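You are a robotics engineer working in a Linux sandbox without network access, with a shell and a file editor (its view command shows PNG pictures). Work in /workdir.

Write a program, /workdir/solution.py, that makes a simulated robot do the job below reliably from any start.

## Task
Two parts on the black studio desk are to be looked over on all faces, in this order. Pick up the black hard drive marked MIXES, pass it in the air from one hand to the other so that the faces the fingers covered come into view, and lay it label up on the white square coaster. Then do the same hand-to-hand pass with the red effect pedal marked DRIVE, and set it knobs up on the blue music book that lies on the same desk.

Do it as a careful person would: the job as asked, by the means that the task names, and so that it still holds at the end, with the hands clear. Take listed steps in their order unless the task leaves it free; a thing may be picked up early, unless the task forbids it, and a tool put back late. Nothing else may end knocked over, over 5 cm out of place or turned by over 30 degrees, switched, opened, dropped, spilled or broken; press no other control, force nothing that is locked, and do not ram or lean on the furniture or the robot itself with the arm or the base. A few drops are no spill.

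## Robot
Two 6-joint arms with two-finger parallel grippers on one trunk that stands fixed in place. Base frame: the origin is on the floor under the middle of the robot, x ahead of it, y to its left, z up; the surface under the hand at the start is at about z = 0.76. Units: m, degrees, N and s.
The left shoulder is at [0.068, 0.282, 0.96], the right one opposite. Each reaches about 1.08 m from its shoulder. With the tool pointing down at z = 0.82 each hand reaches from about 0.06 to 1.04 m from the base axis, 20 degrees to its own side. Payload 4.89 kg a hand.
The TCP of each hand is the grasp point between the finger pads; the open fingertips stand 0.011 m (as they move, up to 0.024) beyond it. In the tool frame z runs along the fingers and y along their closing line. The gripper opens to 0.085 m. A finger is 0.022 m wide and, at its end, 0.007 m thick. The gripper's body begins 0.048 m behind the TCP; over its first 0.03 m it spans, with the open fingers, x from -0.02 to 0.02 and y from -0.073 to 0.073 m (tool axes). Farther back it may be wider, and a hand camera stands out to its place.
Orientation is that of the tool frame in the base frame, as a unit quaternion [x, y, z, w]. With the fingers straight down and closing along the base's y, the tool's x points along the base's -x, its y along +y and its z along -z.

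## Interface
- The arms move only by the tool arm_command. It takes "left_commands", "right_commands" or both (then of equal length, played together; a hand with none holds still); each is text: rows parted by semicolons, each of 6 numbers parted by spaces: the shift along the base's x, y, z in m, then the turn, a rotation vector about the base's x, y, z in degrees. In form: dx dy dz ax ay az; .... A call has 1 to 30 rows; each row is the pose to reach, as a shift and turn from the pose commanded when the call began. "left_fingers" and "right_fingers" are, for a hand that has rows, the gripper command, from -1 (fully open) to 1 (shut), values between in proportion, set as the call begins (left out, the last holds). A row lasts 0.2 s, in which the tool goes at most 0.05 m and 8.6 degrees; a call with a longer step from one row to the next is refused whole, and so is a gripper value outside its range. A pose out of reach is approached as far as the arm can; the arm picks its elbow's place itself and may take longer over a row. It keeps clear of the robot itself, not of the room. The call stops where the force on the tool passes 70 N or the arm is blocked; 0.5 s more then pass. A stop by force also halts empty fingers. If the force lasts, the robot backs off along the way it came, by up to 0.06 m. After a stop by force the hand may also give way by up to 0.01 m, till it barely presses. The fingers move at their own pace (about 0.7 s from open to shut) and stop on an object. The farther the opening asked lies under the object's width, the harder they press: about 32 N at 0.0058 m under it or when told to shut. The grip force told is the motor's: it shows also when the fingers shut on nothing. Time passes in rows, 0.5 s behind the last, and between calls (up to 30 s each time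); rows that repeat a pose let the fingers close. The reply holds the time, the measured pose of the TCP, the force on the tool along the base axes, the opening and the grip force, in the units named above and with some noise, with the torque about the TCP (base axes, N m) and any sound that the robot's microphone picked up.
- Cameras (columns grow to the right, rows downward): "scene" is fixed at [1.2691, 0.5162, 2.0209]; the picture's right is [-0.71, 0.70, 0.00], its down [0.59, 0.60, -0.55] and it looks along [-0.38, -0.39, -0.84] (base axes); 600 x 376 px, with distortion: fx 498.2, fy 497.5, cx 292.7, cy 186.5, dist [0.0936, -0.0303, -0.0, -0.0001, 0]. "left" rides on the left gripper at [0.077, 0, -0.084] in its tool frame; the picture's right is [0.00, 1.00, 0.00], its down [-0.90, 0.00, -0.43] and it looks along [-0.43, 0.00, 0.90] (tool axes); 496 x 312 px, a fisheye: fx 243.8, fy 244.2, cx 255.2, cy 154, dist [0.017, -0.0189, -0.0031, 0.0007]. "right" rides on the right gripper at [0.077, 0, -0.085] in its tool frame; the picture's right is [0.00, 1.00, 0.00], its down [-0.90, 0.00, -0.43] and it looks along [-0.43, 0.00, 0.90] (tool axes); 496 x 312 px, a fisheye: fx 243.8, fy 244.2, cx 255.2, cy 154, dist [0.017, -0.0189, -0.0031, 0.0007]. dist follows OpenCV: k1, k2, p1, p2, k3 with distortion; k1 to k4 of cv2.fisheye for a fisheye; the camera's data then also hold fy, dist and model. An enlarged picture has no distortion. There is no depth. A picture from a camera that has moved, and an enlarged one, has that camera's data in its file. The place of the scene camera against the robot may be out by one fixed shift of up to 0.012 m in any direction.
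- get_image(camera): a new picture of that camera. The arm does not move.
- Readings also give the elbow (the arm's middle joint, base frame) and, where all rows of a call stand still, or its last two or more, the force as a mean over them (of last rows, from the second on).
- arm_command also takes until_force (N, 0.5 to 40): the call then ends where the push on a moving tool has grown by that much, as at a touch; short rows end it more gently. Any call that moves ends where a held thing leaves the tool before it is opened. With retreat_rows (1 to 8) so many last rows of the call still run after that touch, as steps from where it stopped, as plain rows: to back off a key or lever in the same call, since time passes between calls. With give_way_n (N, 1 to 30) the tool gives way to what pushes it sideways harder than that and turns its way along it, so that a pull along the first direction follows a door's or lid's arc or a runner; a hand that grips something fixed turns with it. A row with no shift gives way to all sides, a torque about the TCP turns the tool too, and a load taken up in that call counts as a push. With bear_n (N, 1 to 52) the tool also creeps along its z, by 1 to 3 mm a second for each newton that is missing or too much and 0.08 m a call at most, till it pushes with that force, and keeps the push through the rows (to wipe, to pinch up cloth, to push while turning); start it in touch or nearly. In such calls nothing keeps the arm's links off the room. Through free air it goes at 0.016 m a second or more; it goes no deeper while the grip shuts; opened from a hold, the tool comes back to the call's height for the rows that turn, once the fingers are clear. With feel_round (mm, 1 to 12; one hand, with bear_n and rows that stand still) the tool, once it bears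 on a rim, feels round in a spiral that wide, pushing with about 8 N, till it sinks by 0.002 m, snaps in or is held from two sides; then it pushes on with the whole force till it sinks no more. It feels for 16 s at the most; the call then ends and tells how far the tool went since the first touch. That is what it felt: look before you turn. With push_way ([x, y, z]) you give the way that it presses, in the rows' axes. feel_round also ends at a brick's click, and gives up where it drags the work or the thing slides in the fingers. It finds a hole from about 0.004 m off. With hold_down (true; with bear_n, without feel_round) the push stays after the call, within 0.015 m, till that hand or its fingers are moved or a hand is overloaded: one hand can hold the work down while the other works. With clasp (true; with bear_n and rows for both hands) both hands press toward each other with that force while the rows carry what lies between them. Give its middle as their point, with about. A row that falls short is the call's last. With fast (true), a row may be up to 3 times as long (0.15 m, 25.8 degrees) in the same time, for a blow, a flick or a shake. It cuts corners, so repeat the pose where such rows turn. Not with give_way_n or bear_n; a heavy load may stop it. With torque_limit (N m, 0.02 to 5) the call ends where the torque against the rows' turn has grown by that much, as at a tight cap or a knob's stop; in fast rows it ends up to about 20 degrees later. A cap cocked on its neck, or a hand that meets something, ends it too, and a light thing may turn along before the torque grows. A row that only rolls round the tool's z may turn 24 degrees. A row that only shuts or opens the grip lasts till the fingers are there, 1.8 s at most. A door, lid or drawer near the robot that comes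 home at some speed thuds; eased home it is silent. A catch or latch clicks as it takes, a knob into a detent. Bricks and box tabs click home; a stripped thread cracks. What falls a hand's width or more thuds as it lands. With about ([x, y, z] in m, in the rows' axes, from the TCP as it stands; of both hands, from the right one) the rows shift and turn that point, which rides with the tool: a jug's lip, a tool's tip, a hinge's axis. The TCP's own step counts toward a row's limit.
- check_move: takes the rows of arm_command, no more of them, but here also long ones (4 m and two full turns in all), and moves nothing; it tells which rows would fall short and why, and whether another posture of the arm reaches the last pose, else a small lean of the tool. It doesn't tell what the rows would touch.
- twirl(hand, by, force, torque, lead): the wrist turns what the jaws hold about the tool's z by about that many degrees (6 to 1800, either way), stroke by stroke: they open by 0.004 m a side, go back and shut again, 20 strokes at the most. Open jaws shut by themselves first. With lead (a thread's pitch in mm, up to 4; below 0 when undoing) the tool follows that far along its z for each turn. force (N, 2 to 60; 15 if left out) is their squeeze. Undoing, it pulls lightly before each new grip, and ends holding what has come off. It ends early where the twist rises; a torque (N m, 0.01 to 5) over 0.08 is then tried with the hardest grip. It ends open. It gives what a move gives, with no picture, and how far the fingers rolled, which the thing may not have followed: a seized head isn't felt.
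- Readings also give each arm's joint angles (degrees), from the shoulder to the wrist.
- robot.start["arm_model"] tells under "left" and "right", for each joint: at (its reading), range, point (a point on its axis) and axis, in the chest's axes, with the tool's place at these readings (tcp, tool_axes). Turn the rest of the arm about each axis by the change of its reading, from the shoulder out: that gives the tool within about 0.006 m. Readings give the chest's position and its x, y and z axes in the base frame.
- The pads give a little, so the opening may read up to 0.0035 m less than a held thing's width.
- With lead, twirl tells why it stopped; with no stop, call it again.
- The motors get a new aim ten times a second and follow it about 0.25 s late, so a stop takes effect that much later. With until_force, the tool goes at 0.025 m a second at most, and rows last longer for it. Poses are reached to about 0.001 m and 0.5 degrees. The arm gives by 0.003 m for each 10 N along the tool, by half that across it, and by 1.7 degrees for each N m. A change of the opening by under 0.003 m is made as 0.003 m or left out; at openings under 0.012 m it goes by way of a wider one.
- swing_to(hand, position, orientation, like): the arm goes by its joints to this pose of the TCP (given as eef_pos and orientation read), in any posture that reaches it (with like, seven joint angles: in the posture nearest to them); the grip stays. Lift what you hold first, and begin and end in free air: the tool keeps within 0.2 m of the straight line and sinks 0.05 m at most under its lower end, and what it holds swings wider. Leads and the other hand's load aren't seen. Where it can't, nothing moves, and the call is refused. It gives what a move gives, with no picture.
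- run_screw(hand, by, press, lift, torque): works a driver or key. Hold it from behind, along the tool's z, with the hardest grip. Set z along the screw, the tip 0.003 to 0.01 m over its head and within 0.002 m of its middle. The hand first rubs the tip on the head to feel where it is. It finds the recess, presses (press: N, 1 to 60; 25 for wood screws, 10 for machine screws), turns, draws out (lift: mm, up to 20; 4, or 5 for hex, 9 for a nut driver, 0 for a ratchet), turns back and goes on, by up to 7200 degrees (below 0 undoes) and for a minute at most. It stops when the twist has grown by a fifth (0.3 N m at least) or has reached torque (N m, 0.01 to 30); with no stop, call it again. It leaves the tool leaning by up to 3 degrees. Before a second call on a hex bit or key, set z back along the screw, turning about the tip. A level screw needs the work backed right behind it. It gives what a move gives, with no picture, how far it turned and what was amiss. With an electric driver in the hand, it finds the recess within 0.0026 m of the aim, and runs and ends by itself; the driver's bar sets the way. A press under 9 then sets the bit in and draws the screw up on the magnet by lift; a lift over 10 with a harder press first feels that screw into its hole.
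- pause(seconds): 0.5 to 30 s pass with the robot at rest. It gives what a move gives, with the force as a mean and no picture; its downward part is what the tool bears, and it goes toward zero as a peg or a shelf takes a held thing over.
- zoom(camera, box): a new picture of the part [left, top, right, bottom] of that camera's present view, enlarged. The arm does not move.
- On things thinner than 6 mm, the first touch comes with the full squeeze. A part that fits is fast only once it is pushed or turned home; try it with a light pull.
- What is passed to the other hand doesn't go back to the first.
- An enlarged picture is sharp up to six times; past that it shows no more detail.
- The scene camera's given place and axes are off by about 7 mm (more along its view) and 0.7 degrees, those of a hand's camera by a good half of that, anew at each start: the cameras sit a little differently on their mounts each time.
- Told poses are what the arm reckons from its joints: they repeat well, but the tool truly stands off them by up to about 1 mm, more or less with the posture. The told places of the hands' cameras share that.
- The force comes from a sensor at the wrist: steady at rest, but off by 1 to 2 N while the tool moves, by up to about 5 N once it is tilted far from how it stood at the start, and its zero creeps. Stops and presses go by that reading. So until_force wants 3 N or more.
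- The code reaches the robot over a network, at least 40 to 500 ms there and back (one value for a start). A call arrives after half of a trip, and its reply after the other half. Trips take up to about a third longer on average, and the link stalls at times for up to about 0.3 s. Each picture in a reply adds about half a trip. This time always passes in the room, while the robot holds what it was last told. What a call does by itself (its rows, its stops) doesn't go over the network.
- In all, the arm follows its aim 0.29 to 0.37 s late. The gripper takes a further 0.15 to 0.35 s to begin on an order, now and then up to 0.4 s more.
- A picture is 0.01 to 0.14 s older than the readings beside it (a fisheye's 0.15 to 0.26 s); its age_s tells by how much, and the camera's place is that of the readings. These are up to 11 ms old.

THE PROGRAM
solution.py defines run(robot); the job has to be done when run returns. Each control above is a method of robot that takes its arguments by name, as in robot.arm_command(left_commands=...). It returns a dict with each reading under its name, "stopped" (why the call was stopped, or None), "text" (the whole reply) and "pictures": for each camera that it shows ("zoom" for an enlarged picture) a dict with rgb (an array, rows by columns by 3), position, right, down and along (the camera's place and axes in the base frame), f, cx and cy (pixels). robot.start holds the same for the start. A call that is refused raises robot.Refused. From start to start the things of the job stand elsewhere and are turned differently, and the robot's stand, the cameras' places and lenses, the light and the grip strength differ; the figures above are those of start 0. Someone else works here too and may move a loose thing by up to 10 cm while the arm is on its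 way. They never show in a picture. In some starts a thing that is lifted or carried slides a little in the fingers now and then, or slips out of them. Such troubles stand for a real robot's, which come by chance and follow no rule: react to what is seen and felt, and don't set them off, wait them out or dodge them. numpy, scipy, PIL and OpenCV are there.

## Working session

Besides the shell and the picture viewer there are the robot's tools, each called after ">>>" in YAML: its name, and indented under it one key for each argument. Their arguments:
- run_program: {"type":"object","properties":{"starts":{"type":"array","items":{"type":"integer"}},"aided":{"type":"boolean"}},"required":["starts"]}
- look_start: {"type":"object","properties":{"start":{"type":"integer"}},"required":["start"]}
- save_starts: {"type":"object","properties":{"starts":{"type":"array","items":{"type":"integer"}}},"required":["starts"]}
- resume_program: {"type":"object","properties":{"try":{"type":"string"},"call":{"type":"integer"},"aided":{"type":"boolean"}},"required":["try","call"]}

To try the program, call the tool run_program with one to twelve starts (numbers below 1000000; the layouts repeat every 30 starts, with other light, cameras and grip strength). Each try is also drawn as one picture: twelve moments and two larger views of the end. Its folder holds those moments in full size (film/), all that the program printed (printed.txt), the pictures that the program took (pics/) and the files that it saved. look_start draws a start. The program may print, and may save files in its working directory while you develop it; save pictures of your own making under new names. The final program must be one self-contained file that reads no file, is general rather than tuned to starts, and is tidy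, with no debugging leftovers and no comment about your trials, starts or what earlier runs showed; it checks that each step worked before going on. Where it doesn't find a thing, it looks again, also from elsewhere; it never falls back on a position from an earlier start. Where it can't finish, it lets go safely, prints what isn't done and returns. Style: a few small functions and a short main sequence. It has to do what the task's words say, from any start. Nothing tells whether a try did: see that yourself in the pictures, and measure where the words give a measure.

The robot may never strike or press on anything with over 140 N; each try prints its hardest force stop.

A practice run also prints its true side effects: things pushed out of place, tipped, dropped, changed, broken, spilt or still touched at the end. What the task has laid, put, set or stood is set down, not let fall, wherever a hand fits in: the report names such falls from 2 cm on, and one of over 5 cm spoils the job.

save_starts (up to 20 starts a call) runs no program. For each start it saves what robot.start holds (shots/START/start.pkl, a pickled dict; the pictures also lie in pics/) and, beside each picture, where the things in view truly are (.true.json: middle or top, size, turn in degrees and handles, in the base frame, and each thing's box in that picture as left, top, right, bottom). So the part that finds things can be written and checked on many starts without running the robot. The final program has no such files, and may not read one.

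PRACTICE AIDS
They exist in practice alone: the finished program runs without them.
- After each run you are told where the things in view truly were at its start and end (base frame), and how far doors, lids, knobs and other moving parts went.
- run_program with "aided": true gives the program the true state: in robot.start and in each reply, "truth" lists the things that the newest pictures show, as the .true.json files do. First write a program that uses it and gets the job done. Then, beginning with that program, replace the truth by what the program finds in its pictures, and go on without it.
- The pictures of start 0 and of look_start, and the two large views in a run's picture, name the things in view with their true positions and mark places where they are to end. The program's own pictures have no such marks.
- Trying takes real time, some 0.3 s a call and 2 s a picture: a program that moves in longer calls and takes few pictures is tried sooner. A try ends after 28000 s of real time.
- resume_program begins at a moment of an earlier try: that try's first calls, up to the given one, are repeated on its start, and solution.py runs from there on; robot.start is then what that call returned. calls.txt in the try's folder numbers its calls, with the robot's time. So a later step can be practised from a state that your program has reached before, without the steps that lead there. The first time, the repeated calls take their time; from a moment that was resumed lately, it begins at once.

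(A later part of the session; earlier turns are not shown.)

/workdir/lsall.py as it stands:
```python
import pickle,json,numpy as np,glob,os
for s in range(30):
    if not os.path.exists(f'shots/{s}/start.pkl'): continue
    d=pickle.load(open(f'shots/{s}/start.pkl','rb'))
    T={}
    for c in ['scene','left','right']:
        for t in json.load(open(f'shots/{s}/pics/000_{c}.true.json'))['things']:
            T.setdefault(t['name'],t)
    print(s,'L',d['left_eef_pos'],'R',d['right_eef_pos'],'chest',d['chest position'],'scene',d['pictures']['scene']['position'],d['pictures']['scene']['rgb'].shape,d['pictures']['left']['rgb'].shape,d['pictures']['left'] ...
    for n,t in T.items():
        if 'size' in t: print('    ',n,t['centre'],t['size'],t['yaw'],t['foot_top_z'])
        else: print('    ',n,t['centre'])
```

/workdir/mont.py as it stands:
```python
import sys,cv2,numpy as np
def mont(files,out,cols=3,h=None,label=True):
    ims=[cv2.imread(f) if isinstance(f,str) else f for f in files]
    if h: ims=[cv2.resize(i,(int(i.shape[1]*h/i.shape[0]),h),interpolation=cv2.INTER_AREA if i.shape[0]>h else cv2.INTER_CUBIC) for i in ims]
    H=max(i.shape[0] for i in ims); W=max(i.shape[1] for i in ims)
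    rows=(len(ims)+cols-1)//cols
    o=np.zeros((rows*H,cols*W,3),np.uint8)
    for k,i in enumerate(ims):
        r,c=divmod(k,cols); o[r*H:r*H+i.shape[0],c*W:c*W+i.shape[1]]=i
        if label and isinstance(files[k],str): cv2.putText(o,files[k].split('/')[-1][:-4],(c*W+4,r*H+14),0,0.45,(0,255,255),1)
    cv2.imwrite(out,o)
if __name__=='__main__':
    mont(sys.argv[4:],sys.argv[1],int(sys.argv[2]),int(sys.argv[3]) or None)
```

```bash
cd /workdir && python3 lsall.py; ls runs; ls shots/0 shots/0/pics; nproc; python3 -c "import cv2, scipy, numpy; print(cv2.__version__, scipy.__version__, numpy.__version__)"
```

```text
0 L [0.5544, 0.3161, 1.0456] R [0.699, -0.2262, 0.9991] chest [0.0, 0.0, 0.9599] scene [1.2691 0.5162 2.0209] (376, 600, 3) (312, 496, 3) fisheye
     hard drive [0.749, 0.174, 0.767] [0.11, 0.078, 0.015] -47.0 [0.76, 0.775]
     blank coaster [0.744, 0.379, 0.762] [0.095, 0.095, 0.004] 127.0 [0.76, 0.764]
     effect pedal [0.73, -0.034, 0.785] [0.066, 0.115, 0.05] 150.0 [0.76, 0.81]
     music book [0.782, -0.408, 0.764] [0.22, 0.19, 0.008] 134.0 [0.76, 0.768]
     computer mouse [0.99, -0.092, 0.779] [0.063, 0.112, 0.038] -70.0 [0.76, 0.798]
     mixer delete button [0.857, 0.529, 0.802]
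     mixer export button [0.837, 0.557, 0.802]
1 L [0.6756, 0.2553, 0.9878] R [0.5387, -0.1556, 1.0332] chest [0.0, 0.0, 0.9601] scene [ 1.0681 -0.6372  1.5599] (376, 600, 3) (312, 496, 3) fisheye
     hard drive [0.687, 0.201, 0.767] [0.11, 0.078, 0.015] -158.0 [0.76, 0.775]
     blank coaster [0.716, 0.337, 0.762] [0.095, 0.095, 0.004] -49.0 [0.76, 0.764]
     effect pedal [0.656, -0.045, 0.785] [0.066, 0.115, 0.05] -66.0 [0.76, 0.81]
     music book [0.709, -0.36, 0.764] [0.22, 0.19, 0.008] -131.0 [0.76, 0.768]
     keyboard space button [0.866, 0.271, 0.781]
     keyboard enter button [0.841, 0.092, 0.781]
     computer keyboard [0.905, 0.225, 0.772] [0.355, 0.135, 0.025] -98.0 [0.76, 0.785]
     mixer delete button [0.757, 0.529, 0.802]
     mixer export button [0.737, 0.557, 0.802]
     mixer play button [0.792, 0.553, 0.802]
     mixer click button [0.717, 0.586, 0.802]
     mixer stop button [0.772, 0.582, 0.802]
     mixer record button [0.752, 0.611, 0.802]
     mixer monitor knob [0.85, 0.594, 0.813]
     mixer main fader [0.704, 0.637, 0.808]
     computer mouse [0.89, -0.15, 0.779] [0.063, 0.112, 0.038] -70.0 [0.76, 0.798]
2 L [0.647, 0.1976, 1.0688] R [0.5602, -0.358, 1.0717] chest [0.0002, 0.0001, 0.96] scene [ 0.8747 -0.5884  1.6871] (376, 600, 3) (312, 496, 3) fisheye
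     hard drive [0.611, -0.048, 0.767] [0.11, 0.078, 0.015] 87.0 [0.76, 0.775]
     blank coaster [0.7, 0.211, 0.762] [0.095, 0.095, 0.004] -45.0 [0.76, 0.764]
     effect pedal [0.633, -0.205, 0.785] [0.066, 0.115, 0.05] -163.0 [0.76, 0.81]
     music book [0.674, -0.451, 0.764] [0.22, 0.19, 0.008] -92.0 [0.76, 0.768]
     keyboard enter button [0.841, 0.092, 0.781]
     keyboard space button [0.866, 0.271, 0.781]
     computer keyboard [0.905, 0.225, 0.772] [0.355, 0.135, 0.025] -98.0 [0.76, 0.785]
     mixer delete button [0.757, 0.529, 0.802]
     computer mouse [0.89, -0.342, 0.779] [0.063, 0.112, 0.038] -70.0 [0.76, 0.798]
     power conditioner main switch [1.016, 0.015, 0.911]
3 L [0.5815, 0.2153, 1.0468] R [0.6867, -0.2454, 1.0439] chest [-0.0, -0.0, 0.9601] scene [1.1195 0.5961 1.4121] (376, 600, 3) (312, 496, 3) fisheye
     hard drive [0.604, 0.151, 0.767] [0.11, 0.078, 0.015] -69.0 [0.76, 0.775]
     blank coaster [0.732, 0.305, 0.762] [0.095, 0.095, 0.004] 57.0 [0.76, 0.764]
     effect pedal [0.776, -0.061, 0.785] [0.066, 0.115, 0.05] 2.0 [0.76, 0.81]
     music book [0.727, -0.374, 0.764] [0.22, 0.19, 0.008] -60.0 [0.76, 0.768]
     computer mouse [0.89, -0.133, 0.779] [0.063, 0.112, 0.038] -70.0 [0.76, 0.798]
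     keyboard enter button [0.841, 0.092, 0.781]
     keyboard space button [0.866, 0.271, 0.781]
     note box [1.08, -0.19, 0.915] [0.09, 0.04, 0.07] -90.0 [0.88, 0.95]
     computer keyboard [0.905, 0.225, 0.772] [0.355, 0.135, 0.025] -98.0 [0.76, 0.785]
     desk clock [1.1, -0.285, 0.917] [0.07, 0.03, 0.075] -100.0 [0.88, 0.955]
     mixer delete button [0.757, 0.529, 0.802]
     power conditioner main switch [1.016, 0.015, 0.911]
     mixer export button [0.737, 0.557, 0.802]
4 L [0.6096, 0.2218, 1.092] R [0.674, -0.3461, 0.986] chest [-0.0, 0.0, 0.96] scene [1.1405 0.5327 1.4526] (376, 600, 3) (312, 496, 3) fisheye
     hard drive [0.691, 0.263, 0.767] [0.11, 0.078, 0.015] 97.0 [0.76, 0.775]
     blank coaster [0.828, 0.082, 0.762] [0.095, 0.095, 0.004] 65.0 [0.76, 0.764]
     effect pedal [0.693, 0.081, 0.785] [0.066, 0.115, 0.05] 2.0 [0.76, 0.81]
     music book [0.785, -0.423, 0.764] [0.22, 0.19, 0.008] 171.0 [0.76, 0.768]
     computer mouse [1.021, -0.19, 0.779] [0.063, 0.112, 0.038] -70.0 [0.76, 0.798]
5 L [0.6764, 0.1714, 0.996] R [0.6108, -0.3715, 1.0608] chest [-0.0001, 0.0001, 0.9598] scene [1.1417 0.5852 1.5069] (376, 600, 3) (312, 496, 3) fisheye
     hard drive [0.75, -0.007, 0.767] [0.11, 0.078, 0.015] -2.0 [0.76, 0.775]
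     blank coaster [0.74, 0.31, 0.762] [0.095, 0.095, 0.004] 134.0 [0.76, 0.764]
     effect pedal [0.7, -0.158, 0.785] [0.066, 0.115, 0.05] -46.0 [0.76, 0.81]
     music book [0.809, -0.489, 0.764] [0.22, 0.19, 0.008] 155.0 [0.76, 0.768]
     keyboard space button [0.916, 0.221, 0.781]
     keyboard enter button [0.891, 0.042, 0.781]
     computer keyboard [0.955, 0.175, 0.772] [0.355, 0.135, 0.025] -98.0 [0.76, 0.785]
     mixer delete button [0.807, 0.479, 0.802]
     mixer export button [0.787, 0.507, 0.802]
     computer mouse [0.874, -0.24, 0.779] [0.063, 0.112, 0.038] -70.0 [0.76, 0.798]
     mixer play button [0.842, 0.503, 0.802]
     mixer click button [0.767, 0.536, 0.802]
     mixer stop button [0.822, 0.532, 0.802]
     power conditioner main switch [1.066, -0.035, 0.911]
6 L [0.6031, 0.3225, 1.0854] R [0.64, -0.2209, 1.0695] chest [-0.0001, 0.0002, 0.9599] scene [ 0.8998 -0.6028  1.6567] (376, 600, 3) (312, 496, 3) fisheye
     hard drive [0.746, 0.122, 0.767] [0.11, 0.078, 0.015] -106.0 [0.76, 0.775]
     blank coaster [0.638, 0.375, 0.762] [0.095, 0.095, 0.004] 73.0 [0.76, 0.764]
     effect pedal [0.637, -0.085, 0.785] [0.066, 0.115, 0.05] 52.0 [0.76, 0.81]
     music book [0.669, -0.365, 0.764] [0.22, 0.19, 0.008] 114.0 [0.76, 0.768]
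     mixer delete button [0.757, 0.529, 0.802]
     computer mouse [0.89, -0.151, 0.779] [0.063, 0.112, 0.038] -70.0 [0.76, 0.798]
     mixer export button [0.737, 0.557, 0.802]
     mixer click button [0.717, 0.586, 0.802]
     keyboard space button [0.866, 0.271, 0.781]
     mixer play button [0.792, 0.553, 0.802]
     mixer stop button [0.772, 0.582, 0.802]
     mixer record button [0.752, 0.611, 0.802]
     mixer main fader [0.704, 0.637, 0.808]
     mixer piano fader [0.661, 0.653, 0.808]
     computer keyboard [0.905, 0.225, 0.772] [0.355, 0.135, 0.025] -98.0 [0.76, 0.785]
     keyboard enter button [0.841, 0.092, 0.781]
7 L [0.6205, 0.3646, 1.0511] R [0.5975, -0.1872, 1.0084] chest [-0.0001, 0.0001, 0.9599] scene [ 0.9229 -0.711   1.5139] (376, 600, 3) (312, 496, 3) fisheye
     hard drive [0.705, 0.262, 0.767] [0.11, 0.078, 0.015] 157.0 [0.76, 0.775]
     blank coaster [0.69, 0.387, 0.762] [0.095, 0.095, 0.004] -90.0 [0.76, 0.764]
     effect pedal [0.651, 0.07, 0.785] [0.066, 0.115, 0.05] 49.0 [0.76, 0.81]
     music book [0.729, -0.301, 0.764] [0.22, 0.19, 0.008] 48.0 [0.76, 0.768]
     mixer delete button [0.757, 0.529, 0.802]
     mixer export button [0.737, 0.557, 0.802]
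     mixer click button [0.717, 0.586, 0.802]
     mixer play button [0.792, 0.553, 0.802]
     mixer stop button [0.772, 0.582, 0.802]
     mixer record button [0.752, 0.611, 0.802]
     mixer main fader [0.704, 0.637, 0.808]
     keyboard space button [0.866, 0.271, 0.781]
     mixer piano fader [0.661, 0.653, 0.808]
     computer mouse [0.89, -0.053, 0.779] [0.063, 0.112, 0.038] -70.0 [0.76, 0.798]
     mixer monitor knob [0.85, 0.594, 0.813]
     mixer mic fader [0.64, 0.685, 0.808]
8 L [0.5491, 0.1134, 1.0088] R [0.5417, -0.4468, 1.0626] chest [0.0001, 0.0, 0.96] scene [ 0.8357 -0.7127  1.6462] (376, 600, 3) (312, 496, 3) fisheye
     hard drive [0.677, -0.081, 0.767] [0.11, 0.078, 0.015] -132.0 [0.76, 0.775]
     blank coaster [0.631, 0.207, 0.762] [0.095, 0.095, 0.004] 21.0 [0.76, 0.764]
     effect pedal [0.659, -0.285, 0.785] [0.066, 0.115, 0.05] -93.0 [0.76, 0.81]
     music book [0.681, -0.466, 0.764] [0.22, 0.19, 0.008] -80.0 [0.76, 0.768]
     keyboard enter button [0.841, 0.093, 0.781]
     desk microphone [0.69, -0.78, 0.927] [0.12, 0.12, 0.335] -90.0 [0.76, 1.095]
     keyboard space button [0.866, 0.271, 0.781]
     computer keyboard [0.905, 0.225, 0.772] [0.355, 0.135, 0.025] -98.0 [0.76, 0.785]
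9 L [0.5786, 0.211, 1.0282] R [0.5126, -0.2275, 1.0212] chest [-0.0, -0.0001, 0.9599] scene [0.9444 0.6412 1.5261] (376, 600, 3) (312, 496, 3) fisheye
     hard drive [0.734, 0.015, 0.767] [0.11, 0.078, 0.015] 131.0 [0.76, 0.775]
     blank coaster [0.667, 0.365, 0.762] [0.095, 0.095, 0.004] -108.0 [0.76, 0.764]
     effect pedal [0.669, -0.14, 0.785] [0.066, 0.115, 0.05] 109.0 [0.76, 0.81]
     music book [0.693, -0.358, 0.764] [0.22, 0.19, 0.008] 75.0 [0.76, 0.768]
     keyboard enter button [0.841, 0.092, 0.781]
     keyboard space button [0.866, 0.271, 0.781]
     computer keyboard [0.905, 0.225, 0.772] [0.355, 0.135, 0.025] -98.0 [0.76, 0.785]
     mixer delete button [0.757, 0.529, 0.802]
     mixer export button [0.737, 0.557, 0.802]
10 L [0.616, 0.2645, 1.0008] R [0.5922, -0.2908, 1.0515] chest [0.0001, -0.0, 0.9601] scene [ 1.0982 -0.526   1.6858] (376, 600, 3) (312, 496, 3) fisheye
     hard drive [0.681, 0.096, 0.767] [0.11, 0.078, 0.015] 56.0 [0.76, 0.775]
     blank coaster [0.699, 0.283, 0.762] [0.095, 0.095, 0.004] 107.0 [0.76, 0.764]
     effect pedal [0.745, -0.102, 0.785] [0.066, 0.115, 0.05] 28.0 [0.76, 0.81]
     music book [0.728, -0.433, 0.764] [0.22, 0.19, 0.008] -125.0 [0.76, 0.768]
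     mixer delete button [0.807, 0.479, 0.802]
     mixer export button [0.787, 0.507, 0.802]
     mixer click button [0.767, 0.536, 0.802]
     keyboard space button [0.916, 0.221, 0.781]
     mixer play button [0.842, 0.503, 0.802]
     mixer stop button [0.822, 0.532, 0.802]
     mixer main fader [0.754, 0.587, 0.808]
     mixer piano fader [0.711, 0.603, 0.808]
     mixer record button [0.802, 0.561, 0.802]
     keyboard enter button [0.891, 0.042, 0.781]
     computer keyboard [0.955, 0.175, 0.772] [0.355, 0.135, 0.025] -98.0 [0.76, 0.785]
     mixer mic fader [0.69, 0.634, 0.808]
11 L [0.5061, 0.24, 1.0483] R [0.6467, -0.2758, 0.9906] chest [-0.0001, -0.0, 0.96] scene [1.0807 0.3865 1.6974] (376, 600, 3) (312, 496, 3) fisheye
     hard drive [0.727, 0.203, 0.767] [0.11, 0.078, 0.015] -54.0 [0.76, 0.775]
     blank coaster [0.646, 0.37, 0.762] [0.095, 0.095, 0.004] -148.0 [0.76, 0.764]
     effect pedal [0.723, 0.011, 0.785] [0.066, 0.115, 0.05] 51.0 [0.76, 0.81]
     music book [0.716, -0.4, 0.764] [0.22, 0.19, 0.008] -116.0 [0.76, 0.768]
     computer mouse [0.89, -0.053, 0.779] [0.063, 0.112, 0.038] -70.0 [0.76, 0.798]
     note box [1.08, -0.19, 0.915] [0.09, 0.04, 0.07] -90.0 [0.88, 0.95]
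     keyboard space button [0.866, 0.271, 0.781]
12 L [0.5553, 0.0752, 1.0292] R [0.4994, -0.3842, 1.0109] chest [-0.0001, -0.0001, 0.9601] scene [1.0558 0.4411 1.4419] (376, 600, 3) (312, 496, 3) fisheye
     hard drive [0.742, -0.069, 0.767] [0.11, 0.078, 0.015] -73.0 [0.76, 0.775]
     blank coaster [0.791, 0.117, 0.762] [0.095, 0.095, 0.004] -26.0 [0.76, 0.764]
     effect pedal [0.857, -0.239, 0.785] [0.066, 0.115, 0.05] 138.0 [0.76, 0.81]
     music book [0.793, -0.467, 0.764] [0.22, 0.19, 0.008] 82.0 [0.76, 0.768]
13 L [0.5483, 0.1168, 1.0705] R [0.5476, -0.4796, 1.0047] chest [0.0, -0.0, 0.96] scene [1.142  0.1941 1.6314] (376, 600, 3) (312, 496, 3) fisheye
     hard drive [0.738, -0.075, 0.767] [0.11, 0.078, 0.015] 139.0 [0.76, 0.775]
     blank coaster [0.666, 0.211, 0.762] [0.095, 0.095, 0.004] 27.0 [0.76, 0.764]
     effect pedal [0.666, -0.301, 0.785] [0.066, 0.115, 0.05] 127.0 [0.76, 0.81]
     music book [0.73, -0.49, 0.764] [0.22, 0.19, 0.008] -90.0 [0.76, 0.768]
     desk microphone [0.69, -0.78, 0.927] [0.12, 0.12, 0.335] -90.0 [0.76, 1.095]
     keyboard enter button [0.841, 0.092, 0.781]
     computer mouse [0.89, -0.35, 0.779] [0.063, 0.112, 0.038] -70.0 [0.76, 0.798]
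14 L [0.5477, 0.1181, 1.0041] R [0.5381, -0.3038, 1.0536] chest [-0.0, -0.0001, 0.96] scene [ 0.9382 -0.7154  1.6499] (376, 600, 3) (312, 496, 3) fisheye
     hard drive [0.624, 0.002, 0.767] [0.11, 0.078, 0.015] 86.0 [0.76, 0.775]
     blank coaster [0.626, 0.23, 0.762] [0.095, 0.095, 0.004] -13.0 [0.76, 0.764]
     effect pedal [0.731, -0.172, 0.785] [0.066, 0.115, 0.05] 1.0 [0.76, 0.81]
     music book [0.754, -0.474, 0.764] [0.22, 0.19, 0.008] -12.0 [0.76, 0.768]
     keyboard enter button [0.841, 0.043, 0.781]
     keyboard space button [0.866, 0.221, 0.781]
     computer keyboard [0.905, 0.175, 0.772] [0.355, 0.135, 0.025] -98.0 [0.76, 0.785]
     computer mouse [0.89, -0.296, 0.779] [0.063, 0.112, 0.038] -70.0 [0.76, 0.798]
15 L [0.536, 0.1655, 1.069] R [0.6693, -0.3937, 1.0337] chest [0.0, -0.0001, 0.9601] scene [1.2045 0.4975 1.4265] (376, 600, 3) (312, 496, 3) fisheye
     hard drive [0.742, 0.142, 0.767] [0.11, 0.078, 0.015] -27.0 [0.76, 0.775]
     blank coaster [0.697, 0.314, 0.762] [0.095, 0.095, 0.004] -77.0 [0.76, 0.764]
     effect pedal [0.773, -0.19, 0.785] [0.066, 0.115, 0.05] 29.0 [0.76, 0.81]
     music book [0.711, -0.417, 0.764] [0.22, 0.19, 0.008] -101.0 [0.76, 0.768]
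     desk microphone [0.74, -0.78, 0.927] [0.12, 0.12, 0.335] -90.0 [0.76, 1.095]
16 L [0.6006, 0.0551, 0.9928] R [0.4183, -0.4814, 1.0453] chest [-0.0002, 0.0, 0.96] scene [ 0.9781 -0.7197  1.6513] (376, 600, 3) (312, 496, 3) fisheye
     hard drive [0.797, -0.104, 0.767] [0.11, 0.078, 0.015] 116.0 [0.76, 0.775]
     blank coaster [0.659, -0.098, 0.762] [0.095, 0.095, 0.004] 91.0 [0.76, 0.764]
     effect pedal [0.718, -0.376, 0.785] [0.066, 0.115, 0.05] -105.0 [0.76, 0.81]
     music book [0.78, -0.563, 0.764] [0.22, 0.19, 0.008] -90.0 [0.76, 0.768]
     keyboard enter button [0.891, 0.043, 0.781]
     keyboard space button [0.916, 0.221, 0.781]
     computer keyboard [0.955, 0.175, 0.772] [0.355, 0.135, 0.025] -98.0 [0.76, 0.785]
17 L [0.5836, 0.2529, 1.0185] R [0.6545, -0.3582, 1.0583] chest [0.0002, -0.0, 0.9599] scene [1.1783 0.3918 1.5332] (376, 600, 3) (312, 496, 3) fisheye
     hard drive [0.614, 0.094, 0.767] [0.11, 0.078, 0.015] 103.0 [0.76, 0.775]
     blank coaster [0.623, 0.27, 0.762] [0.095, 0.095, 0.004] 97.0 [0.76, 0.764]
     effect pedal [0.667, -0.17, 0.785] [0.066, 0.115, 0.05] 18.0 [0.76, 0.81]
     music book [0.733, -0.397, 0.764] [0.22, 0.19, 0.008] 136.0 [0.76, 0.768]
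     keyboard space button [0.866, 0.271, 0.781]
     computer mouse [0.846, -0.19, 0.779] [0.063, 0.112, 0.038] -70.0 [0.76, 0.798]
     keyboard enter button [0.841, 0.092, 0.781]
     mixer delete button [0.757, 0.529, 0.802]
     mixer export button [0.737, 0.557, 0.802]
     computer keyboard [0.905, 0.225, 0.772] [0.355, 0.135, 0.025] -98.0 [0.76, 0.785]
     mixer click button [0.717, 0.586, 0.802]
     mixer play button [0.792, 0.553, 0.802]
     mixer stop button [0.772, 0.582, 0.802]
     desk microphone [0.69, -0.78, 0.927] [0.12, 0.12, 0.335] -90.0 [0.76, 1.095]
18 L [0.6419, 0.0804, 1.0001] R [0.4646, -0.413, 1.0442] chest [-0.0001, 0.0, 0.96] scene [1.1706 0.3906 1.4242] (376, 600, 3) (312, 496, 3) fisheye
     hard drive [0.705, -0.067, 0.767] [0.11, 0.078, 0.015] 152.0 [0.76, 0.775]
     blank coaster [0.734, 0.173, 0.762] [0.095, 0.095, 0.004] -71.0 [0.76, 0.764]
     effect pedal [0.698, -0.293, 0.785] [0.066, 0.115, 0.05] 34.0 [0.76, 0.81]
     music book [0.73, -0.544, 0.764] [0.22, 0.19, 0.008] -90.0 [0.76, 0.768]
     keyboard enter button [0.841, 0.043, 0.781]
     keyboard space button [0.866, 0.221, 0.781]
     computer keyboard [0.905, 0.175, 0.772] [0.355, 0.135, 0.025] -98.0 [0.76, 0.785]
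     power conditioner main switch [1.016, -0.035, 0.911]
19 L [0.5697, 0.189, 1.0378] R [0.5301, -0.3023, 1.0172] chest [-0.0001, 0.0001, 0.9599] scene [1.1956 0.5679 1.7382] (376, 600, 3) (312, 496, 3) fisheye
     hard drive [0.819, 0.007, 0.767] [0.11, 0.078, 0.015] -1.0 [0.76, 0.775]
     blank coaster [0.803, 0.11, 0.762] [0.095, 0.095, 0.004] 175.0 [0.76, 0.764]
     effect pedal [0.746, -0.12, 0.785] [0.066, 0.115, 0.05] -83.0 [0.76, 0.81]
     music book [0.756, -0.326, 0.764] [0.22, 0.19, 0.008] -179.0 [0.76, 0.768]
20 L [0.6321, 0.1065, 0.9945] R [0.4983, -0.3646, 0.9891] chest [0.0, 0.0003, 0.96] scene [1.0572 0.4691 1.4544] (376, 600, 3) (312, 496, 3) fisheye
     hard drive [0.722, -0.035, 0.767] [0.11, 0.078, 0.015] 103.0 [0.76, 0.775]
     blank coaster [0.685, 0.22, 0.762] [0.095, 0.095, 0.004] -147.0 [0.76, 0.764]
     effect pedal [0.683, -0.244, 0.785] [0.066, 0.115, 0.05] 2.0 [0.76, 0.81]
     music book [0.665, -0.452, 0.764] [0.22, 0.19, 0.008] 101.0 [0.76, 0.768]
     keyboard enter button [0.841, 0.043, 0.781]
     keyboard space button [0.866, 0.221, 0.781]
     computer keyboard [0.905, 0.175, 0.772] [0.355, 0.135, 0.025] -98.0 [0.76, 0.785]
     power conditioner main switch [1.016, -0.035, 0.911]
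     mixer delete button [0.757, 0.479, 0.802]
     computer mouse [0.89, -0.355, 0.779] [0.063, 0.112, 0.038] -70.0 [0.76, 0.798]
21 L [0.6715, 0.2925, 1.0795] R [0.6449, -0.3736, 1.0598] chest [0.0, 0.0001, 0.9599] scene [1.1671 0.628  1.8592] (376, 600, 3) (312, 496, 3) fisheye
     hard drive [0.656, 0.14, 0.767] [0.11, 0.078, 0.015] 54.0 [0.76, 0.775]
     blank coaster [0.676, 0.265, 0.762] [0.095, 0.095, 0.004] 97.0 [0.76, 0.764]
     effect pedal [0.61, -0.142, 0.785] [0.066, 0.115, 0.05] 173.0 [0.76, 0.81]
     music book [0.722, -0.411, 0.764] [0.22, 0.19, 0.008] -46.0 [0.76, 0.768]
     mixer delete button [0.757, 0.479, 0.802]
     mixer export button [0.737, 0.507, 0.802]
     keyboard space button [0.866, 0.221, 0.781]
     mixer play button [0.792, 0.503, 0.802]
     mixer click button [0.717, 0.536, 0.802]
     mixer stop button [0.772, 0.532, 0.802]
     mixer record button [0.752, 0.561, 0.802]
     mixer main fader [0.704, 0.587, 0.808]
     computer keyboard [0.905, 0.175, 0.772] [0.355, 0.135, 0.025] -98.0 [0.76, 0.785]
     mixer monitor knob [0.85, 0.544, 0.813]
     mixer piano fader [0.661, 0.603, 0.808]
     keyboard enter button [0.841, 0.042, 0.781]
22 L [0.5811, 0.1667, 1.0947] R [0.6104, -0.31, 1.0309] chest [0.0, 0.0, 0.9601] scene [ 0.9533 -0.7107  1.6205] (376, 600, 3) (312, 496, 3) fisheye
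     hard drive [0.763, 0.104, 0.767] [0.11, 0.078, 0.015] 46.0 [0.76, 0.775]
     blank coaster [0.681, 0.279, 0.762] [0.095, 0.095, 0.004] 132.0 [0.76, 0.764]
     effect pedal [0.683, -0.182, 0.785] [0.066, 0.115, 0.05] 99.0 [0.76, 0.81]
     music book [0.739, -0.448, 0.764] [0.22, 0.19, 0.008] -80.0 [0.76, 0.768]
     computer mouse [0.882, -0.24, 0.779] [0.063, 0.112, 0.038] -70.0 [0.76, 0.798]
23 L [0.5403, 0.1475, 1.0198] R [0.5087, -0.3074, 1.0162] chest [-0.0002, 0.0001, 0.9599] scene [0.8325 0.6703 1.5142] (376, 600, 3) (312, 496, 3) fisheye
     hard drive [0.691, 0.042, 0.767] [0.11, 0.078, 0.015] 151.0 [0.76, 0.775]
     blank coaster [0.655, 0.32, 0.762] [0.095, 0.095, 0.004] -85.0 [0.76, 0.764]
     effect pedal [0.726, -0.117, 0.785] [0.066, 0.115, 0.05] 148.0 [0.76, 0.81]
     music book [0.755, -0.446, 0.764] [0.22, 0.19, 0.008] 170.0 [0.76, 0.768]
     keyboard enter button [0.891, 0.093, 0.781]
24 L [0.6149, 0.1468, 0.9926] R [0.6301, -0.3964, 1.0214] chest [-0.0001, -0.0001, 0.9599] scene [1.0117 0.3652 1.5847] (376, 600, 3) (312, 496, 3) fisheye
     hard drive [0.706, -0.02, 0.767] [0.11, 0.078, 0.015] 147.0 [0.76, 0.775]
     blank coaster [0.707, 0.193, 0.762] [0.095, 0.095, 0.004] -38.0 [0.76, 0.764]
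     effect pedal [0.704, -0.218, 0.785] [0.066, 0.115, 0.05] -53.0 [0.76, 0.81]
     music book [0.686, -0.478, 0.764] [0.22, 0.19, 0.008] 74.0 [0.76, 0.768]
     keyboard enter button [0.841, 0.092, 0.781]
     keyboard space button [0.866, 0.271, 0.781]
     computer mouse [0.89, -0.334, 0.779] [0.063, 0.112, 0.038] -70.0 [0.76, 0.798]
     computer keyboard [0.905, 0.225, 0.772] [0.355, 0.135, 0.025] -98.0 [0.76, 0.785]
     desk microphone [0.69, -0.78, 0.927] [0.12, 0.12, 0.335] -90.0 [0.76, 1.095]
     power conditioner main switch [1.016, 0.015, 0.911]
25 L [0.629, 0.2856, 1.0185] R [0.6706, -0.1675, 1.0169] chest [0.0001, 0.0001, 0.9599] scene [1.124  0.538  1.4672] (376, 600, 3) (312, 496, 3) fisheye
     hard drive [0.603, 0.231, 0.767] [0.11, 0.078, 0.015] 108.0 [0.76, 0.775]
     blank coaster [0.69, 0.348, 0.762] [0.095, 0.095, 0.004] -90.0 [0.76, 0.764]
     effect pedal [0.608, -0.093, 0.785] [0.066, 0.115, 0.05] -174.0 [0.76, 0.81]
     music book [0.696, -0.329, 0.764] [0.22, 0.19, 0.008] -112.0 [0.76, 0.768]
     mixer delete button [0.757, 0.479, 0.802]
     mixer export button [0.737, 0.507, 0.802]
     computer mouse [0.89, -0.092, 0.779] [0.063, 0.112, 0.038] -70.0 [0.76, 0.798]
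     keyboard space button [0.866, 0.221, 0.781]
     mixer click button [0.717, 0.536, 0.802]
     mixer play button [0.792, 0.503, 0.802]
     mixer stop button [0.772, 0.532, 0.802]
     keyboard enter button [0.841, 0.042, 0.781]
     mixer record button [0.752, 0.561, 0.802]
     mixer main fader [0.704, 0.587, 0.808]
     mixer piano fader [0.661, 0.603, 0.808]
     power conditioner main switch [1.016, -0.035, 0.911]
26 L [0.7069, 0.2311, 1.0027] R [0.5481, -0.2887, 1.0708] chest [-0.0, 0.0, 0.9599] scene [ 0.757  -0.7391  1.6812] (376, 600, 3) (312, 496, 3) fisheye
     hard drive [0.733, -0.006, 0.767] [0.11, 0.078, 0.015] -131.0 [0.76, 0.775]
     blank coaster [0.602, 0.283, 0.762] [0.095, 0.095, 0.004] -134.0 [0.76, 0.764]
     effect pedal [0.65, -0.266, 0.785] [0.066, 0.115, 0.05] -138.0 [0.76, 0.81]
     music book [0.73, -0.485, 0.764] [0.22, 0.19, 0.008] -90.0 [0.76, 0.768]
     keyboard space button [0.866, 0.271, 0.781]
     keyboard enter button [0.841, 0.093, 0.781]
     computer keyboard [0.905, 0.225, 0.772] [0.355, 0.135, 0.025] -98.0 [0.76, 0.785]
     mixer delete button [0.757, 0.529, 0.802]
     mixer export button [0.737, 0.558, 0.802]
     mixer play button [0.792, 0.554, 0.802]
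     mixer click button [0.717, 0.586, 0.802]
     mixer stop button [0.772, 0.582, 0.802]
     tablet computer [1.123, 0.26, 1.001] [0.255, 0.008, 0.165] -86.0 [0.932, 1.07]
     tablet stand [1.122, 0.26, 0.971] [0.25, 0.115, 0.091] -86.0 [0.926, 1.017]
     mixer record button [0.752, 0.611, 0.802]
     mixer monitor knob [0.85, 0.594, 0.813]
27 L [0.5395, 0.1514, 0.9972] R [0.5555, -0.382, 1.0405] chest [-0.0001, 0.0, 0.9599] scene [ 1.1092 -0.7028  1.509 ] (376, 600, 3) (312, 496, 3) fisheye
     hard drive [0.711, -0.014, 0.767] [0.11, 0.078, 0.015] 73.0 [0.76, 0.775]
     blank coaster [0.688, 0.199, 0.762] [0.095, 0.095, 0.004] -107.0 [0.76, 0.764]
     effect pedal [0.667, -0.232, 0.785] [0.066, 0.115, 0.05] 156.0 [0.76, 0.81]
     music book [0.708, -0.478, 0.764] [0.22, 0.19, 0.008] -94.0 [0.76, 0.768]
     keyboard enter button [0.841, 0.092, 0.781]
     keyboard space button [0.866, 0.271, 0.781]
     computer mouse [0.89, -0.316, 0.779] [0.063, 0.112, 0.038] -70.0 [0.76, 0.798]
     desk microphone [0.69, -0.78, 0.927] [0.12, 0.12, 0.335] -90.0 [0.76, 1.095]
     computer keyboard [0.905, 0.225, 0.772] [0.355, 0.135, 0.025] -98.0 [0.76, 0.785]
28 L [0.6239, 0.4065, 1.087] R [0.5566, -0.0653, 1.0125] chest [-0.0002, -0.0, 0.9599] scene [1.1038 0.1423 1.5808] (376, 600, 3) (312, 496, 3) fisheye
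     hard drive [0.606, 0.171, 0.767] [0.11, 0.078, 0.015] 42.0 [0.76, 0.775]
     blank coaster [0.653, 0.32, 0.762] [0.095, 0.095, 0.004] -124.0 [0.76, 0.764]
     effect pedal [0.752, 0.158, 0.785] [0.066, 0.115, 0.05] 12.0 [0.76, 0.81]
     music book [0.649, -0.138, 0.764] [0.22, 0.19, 0.008] 92.0 [0.76, 0.768]
     mixer delete button [0.757, 0.479, 0.802]
     mixer export button [0.737, 0.507, 0.802]
     mixer click button [0.717, 0.536, 0.802]
     mixer main fader [0.704, 0.587, 0.808]
     mixer piano fader [0.661, 0.603, 0.808]
     mixer play button [0.792, 0.503, 0.802]
     mixer stop button [0.772, 0.532, 0.802]
     mixer record button [0.752, 0.561, 0.802]
     mixer mic fader [0.64, 0.635, 0.808]
     mixer phantom power switch [0.746, 0.636, 0.814]
     desk mixer [0.75, 0.59, 0.781] [0.26, 0.19, 0.043] -55.0 [0.76, 0.803]
     mixer monitor knob [0.85, 0.544, 0.813]
29 L [0.5965, 0.1512, 1.021] R [0.7089, -0.3773, 1.0281] chest [-0.0, 0.0001, 0.9601] scene [0.9777 0.3554 1.5508] (376, 600, 3) (312, 496, 3) fisheye
     hard drive [0.731, -0.022, 0.767] [0.11, 0.078, 0.015] -53.0 [0.76, 0.775]
     blank coaster [0.659, 0.136, 0.762] [0.095, 0.095, 0.004] 5.0 [0.76, 0.764]
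     effect pedal [0.792, -0.211, 0.785] [0.066, 0.115, 0.05] 112.0 [0.76, 0.81]
     music book [0.733, -0.411, 0.764] [0.22, 0.19, 0.008] 173.0 [0.76, 0.768]
     computer mouse [0.94, -0.347, 0.779] [0.063, 0.112, 0.038] -70.0 [0.76, 0.798]
     keyboard enter button [0.891, 0.092, 0.781]
     desk microphone [0.74, -0.78, 0.927] [0.12, 0.12, 0.335] -90.0 [0.76, 1.095]
     keyboard space button [0.916, 0.271, 0.781]
     computer keyboard [0.955, 0.225, 0.772] [0.355, 0.135, 0.025] -98.0 [0.76, 0.785]
003_start0
004_start0
005_start0
006_start0
006_start1
006_start10
006_start11
006_start3
006_start5
006_start6
006_start9
shots/0:
pics
start.pkl

shots/0/pics:
000_left.json
000_left.png
000_left.true.json
000_right.json
000_right.png
000_right.true.json
000_scene.json
000_scene.png
000_scene.true.json
2
4.12.0 1.16.1 2.3.5
```

View /workdir/start0/pics/000_scene.png

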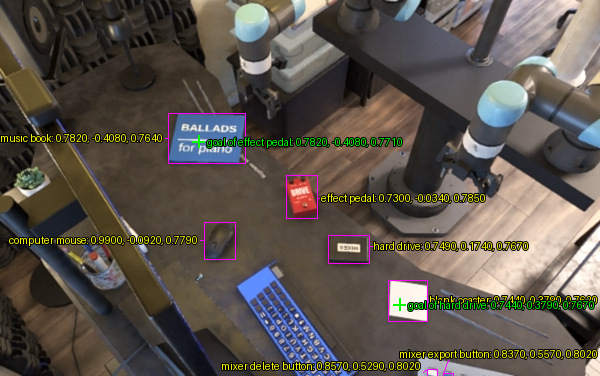

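```bash
cd /workdir && ls runs/005_start0 runs/005_start0/pics runs/005_start0/film; cat runs/005_start0/calls.txt | head -100; python3 mont.py my/m.png 3 312 shots/{0,7,12,16,19,28}/pics/000_left.png shots/{0,7,12,16,19,28}/pics/000_right.png
```

```text
runs/005_start0:
calls.txt
film
film.png
pics
printed.txt
solution.py

runs/005_start0/film:
00_0s.png
01_15s.png
02_41s.png
03_54s.png
04_64s.png
05_88s.png
06_106s.png
07_128s.png
08_140s.png
09_145s.png
10_150s.png
11_156s.png

runs/005_start0/pics:
000_left.json
000_left.png
000_right.json
000_right.png
000_scene.json
000_scene.png
001_scene.json
001_scene.png
004_left.json
004_left.png
005_scene.json
005_scene.png
010_scene.json
010_scene.png
012_scene.json
012_scene.png
013_left.json
013_left.png
015_scene.json
015_scene.png
016_left.json
016_left.png
018_scene.json
018_scene.png
019_left.json
019_left.png
021_scene.json
021_scene.png
024_right.json
024_right.png
027_right.json
027_right.png
028_left.json
028_left.png
029_scene.json
029_scene.png
031_scene.json
031_scene.png
033_scene.json
033_scene.png
035_right.json
035_right.png
036_left.json
036_left.png
037_scene.json
037_scene.png
042_scene.json
042_scene.png
044_scene.json
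044_scene.png
046_scene.json
046_scene.png
048_scene.json
048_scene.png
050_scene.json
050_scene.png
052_scene.json
052_scene.png
054_scene.json
054_scene.png
056_scene.json
056_scene.png
058_scene.json
058_scene.png
060_scene.json
060_scene.png
061_right.json
061_right.png
065_scene.json
065_scene.png
066_scene.json
066_scene.png
070_left.json
070_left.png
071_scene.json
071_scene.png
076_scene.json
076_scene.png
078_scene.json
078_scene.png
079_left.json
079_left.png
081_scene.json
081_scene.png
082_left.json
082_left.png
084_scene.json
084_scene.png
085_left.json
085_left.png
087_scene.json
087_scene.png
090_left.json
090_left.png
091_scene.json
091_scene.png
092_scene.json
092_scene.png
095_left.json
095_left.png
096_scene.json
096_scene.png
101_scene.json
101_scene.png
103_scene.json
103_scene.png
104_left.json
104_left.png
106_scene.json
106_scene.png
107_left.json
107_left.png
109_scene.json
109_scene.png
110_left.json
110_left.png
112_scene.json
112_scene.png
115_right.json
115_right.png
118_right.json
118_right.png
119_left.json
119_left.png
120_scene.json
120_scene.png
122_scene.json
122_scene.png
124_scene.json
124_scene.png
126_right.json
126_right.png
127_left.json
127_left.png
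128_scene.json
128_scene.png
133_scene.json
133_scene.png
135_scene.json
135_scene.png
137_scene.json
137_scene.png
139_scene.json
139_scene.png
141_scene.json
141_scene.png
143_scene.json
143_scene.png
145_scene.json
145_scene.png
147_scene.json
147_scene.png
149_scene.json
149_scene.png
151_scene.json
151_scene.png
152_right.json
152_right.png
156_scene.json
156_scene.png
1 0.1 s get_image
2 2.2 s arm_command
3 4.5 s arm_command
4 4.5 s get_image
5 4.6 s get_image
6 8.1 s arm_command
7 10.4 s arm_command
8 12.5 s arm_command
9 12.6 s get_image
10 13.5 s arm_command
11 13.5 s get_image
12 13.6 s get_image
13 14.9 s arm_command
14 15.0 s get_image
15 15.1 s get_image
16 16.8 s arm_command
17 16.8 s get_image
18 16.9 s get_image
19 18.8 s arm_command
20 18.9 s get_image
21 20.4 s arm_command
22 23.1 s arm_command
23 23.2 s get_image
24 27.5 s arm_command
25 27.6 s get_image
26 27.7 s get_image
27 27.8 s get_image
28 30.1 s arm_command
29 30.1 s get_image
30 32.2 s arm_command
31 32.3 s get_image
32 34.4 s arm_command
33 34.5 s get_image
34 34.6 s get_image
35 34.6 s get_image
36 37.4 s arm_command
37 41.1 s arm_command
38 43.5 s arm_command
39 43.5 s get_image
40 47.9 s arm_command
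41 48.0 s get_image
42 49.5 s arm_command
43 49.5 s get_image
44 51.0 s arm_command
45 51.1 s get_image
46 52.6 s arm_command
47 52.7 s get_image
48 53.8 s arm_command
49 53.8 s get_image
50 55.1 s arm_command
51 55.2 s get_image
52 56.5 s arm_command
53 56.6 s get_image
54 57.9 s arm_command
55 57.9 s get_image
56 59.2 s arm_command
57 59.3 s get_image
58 59.4 s get_image
59 61.1 s arm_command
60 62.4 s arm_command
61 63.9 s arm_command
62 63.9 s get_image
63 64.0 s get_image
64 68.7 s arm_command
65 72.2 s arm_command
66 72.3 s get_image
67 72.4 s get_image
68 75.8 s arm_command
69 78.1 s arm_command
70 80.2 s arm_command
71 80.2 s get_image
72 81.4 s arm_command
73 81.4 s get_image
74 81.5 s get_image
75 82.6 s arm_command
76 82.7 s get_image
77 82.8 s get_image
78 84.6 s arm_command
79 84.7 s get_image
80 84.8 s get_image
81 88.3 s arm_command
82 88.4 s get_image
83 89.3 s arm_command
84 92.8 s arm_command
85 92.8 s get_image
86 92.9 s get_image
87 93.1 s get_image
88 94.0 s arm_command
89 95.9 s arm_command
90 96.0 s get_image
91 96.1 s get_image
92 99.6 s arm_command
93 101.8 s arm_command
94 104.7 s arm_command
95 104.8 s get_image
96 105.7 s arm_command
97 105.8 s get_image
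98 105.8 s get_image
99 107.0 s arm_command
100 107.0 s get_image
```

View /workdir/my/m.png

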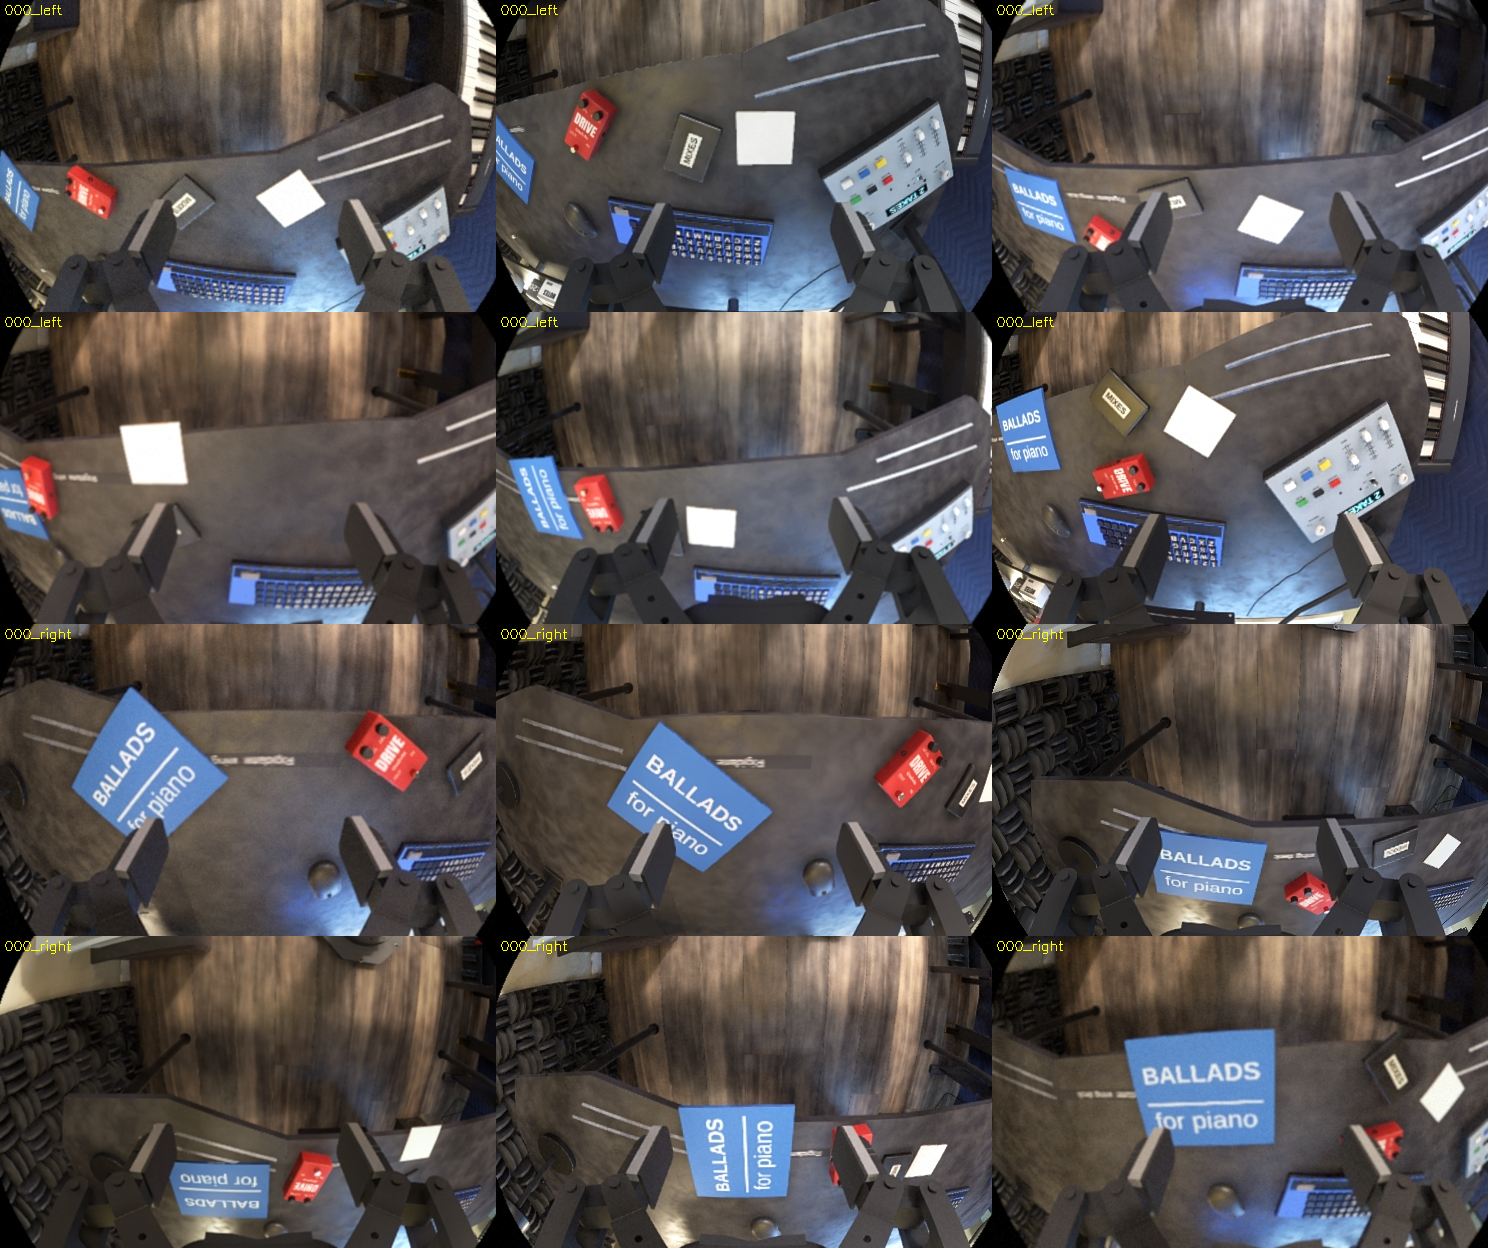

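```bash
cd /workdir && python3 -c "
import pickle
d=pickle.load(open('shots/0/start.pkl','rb'))
print(d.keys())
import pprint; pprint.pprint(d['arm_model']['left'],width=200)
print({k:(v if k!='rgb' else v.shape) for k,v in d['pictures']['left'].items()})
"; cat runs/005_start0/pics/004_left.json; python3 mont.py my/m.png 3 312 runs/005_start0/pics/{004_left,013_left,024_right,027_right,035_right,036_left,061_right,070_left,079_left}.png
```

```text
dict_keys(['stopped', 'text', 'clock', 'left_eef_pos', 'left_orientation', 'left_wrist_force', 'left_ft_torque', 'left_gripper_width', 'left_grip_force', 'left_joint angles', 'left_elbow', 'right_eef_pos', 'right_orientation', 'right_wrist_force', 'right_ft_torque', 'right_gripper_width', 'right_grip_force', 'right_joint angles', 'right_elbow', 'chest position', 'chest axes', 'pictures', 'arm_model'])
{'at': [-3.53, 0.99, 0.0, 103.39, 104.39, 89.99, -3.54],
 'axis': [[0.0, 0.0, -1.0], [-0.0615, 0.9981, 0.0], [0.0, 0.0, 0.0], [-0.0615, 0.9981, 0.0], [0.0615, -0.9981, 0.0], [0.9981, 0.0615, 0.0002], [-0.0002, 0.0001, 1.0]],
 'point': [[0.06, 0.42, 0.0], [0.0685, 0.2823, 0.0], [0.0685, 0.2823, 0.0], [0.0678, 0.4135, 0.4249], [0.4468, 0.4368, 0.3276], [0.4546, 0.3101, 0.3276], [0.5544, 0.3162, 0.2276]],
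 'range': [[-170.0, 170.0], [-95.0, 112.0], [0.0, 0.0], [2.0, 164.0], [-66.0, 273.0], [-170.0, 170.0], [-175.0, 175.0]],
 'slides': [False, False, False, False, False, False, False],
 'tcp': [0.5545, 0.3162, 0.0855],
 'tool_axes': [[-1.0, 0.0001, -0.0002], [0.0001, 1.0, -0.0001], [0.0002, -0.0001, -1.0]]}
{'position': array([0.4766, 0.3161, 1.1299]), 'right': array([1.8e-03, 1.0e+00, 3.0e-04]), 'down': array([ 0.9025, -0.0018,  0.4306]), 'along': array([ 4.306e-01, -5.000e-04, -9.025e-01]), 'f': 243.8, 'cx': 255.2, 'cy': 154.0, 'fy': 244.2, 'dist': array([ 0.017 , -0.0189, -0.0031,  0.0007]), 'model': 'fisheye', 'age_s': 0.229, 'rgb': (312, 496, 3)}
{"position": [0.6642, 0.2645, 0.9406], "right": [0.7339, 0.6792, -0.0006], "down": [0.5174, -0.5584, 0.6485], "along": [0.4401, -0.4762, -0.7612], "f": 243.8, "cx": 255.2, "cy": 154.0, "fy": 244.2, "dist": [0.017, -0.0189, -0.0031, 0.0007], "model": "fisheye", "age_s": 0.232}
```

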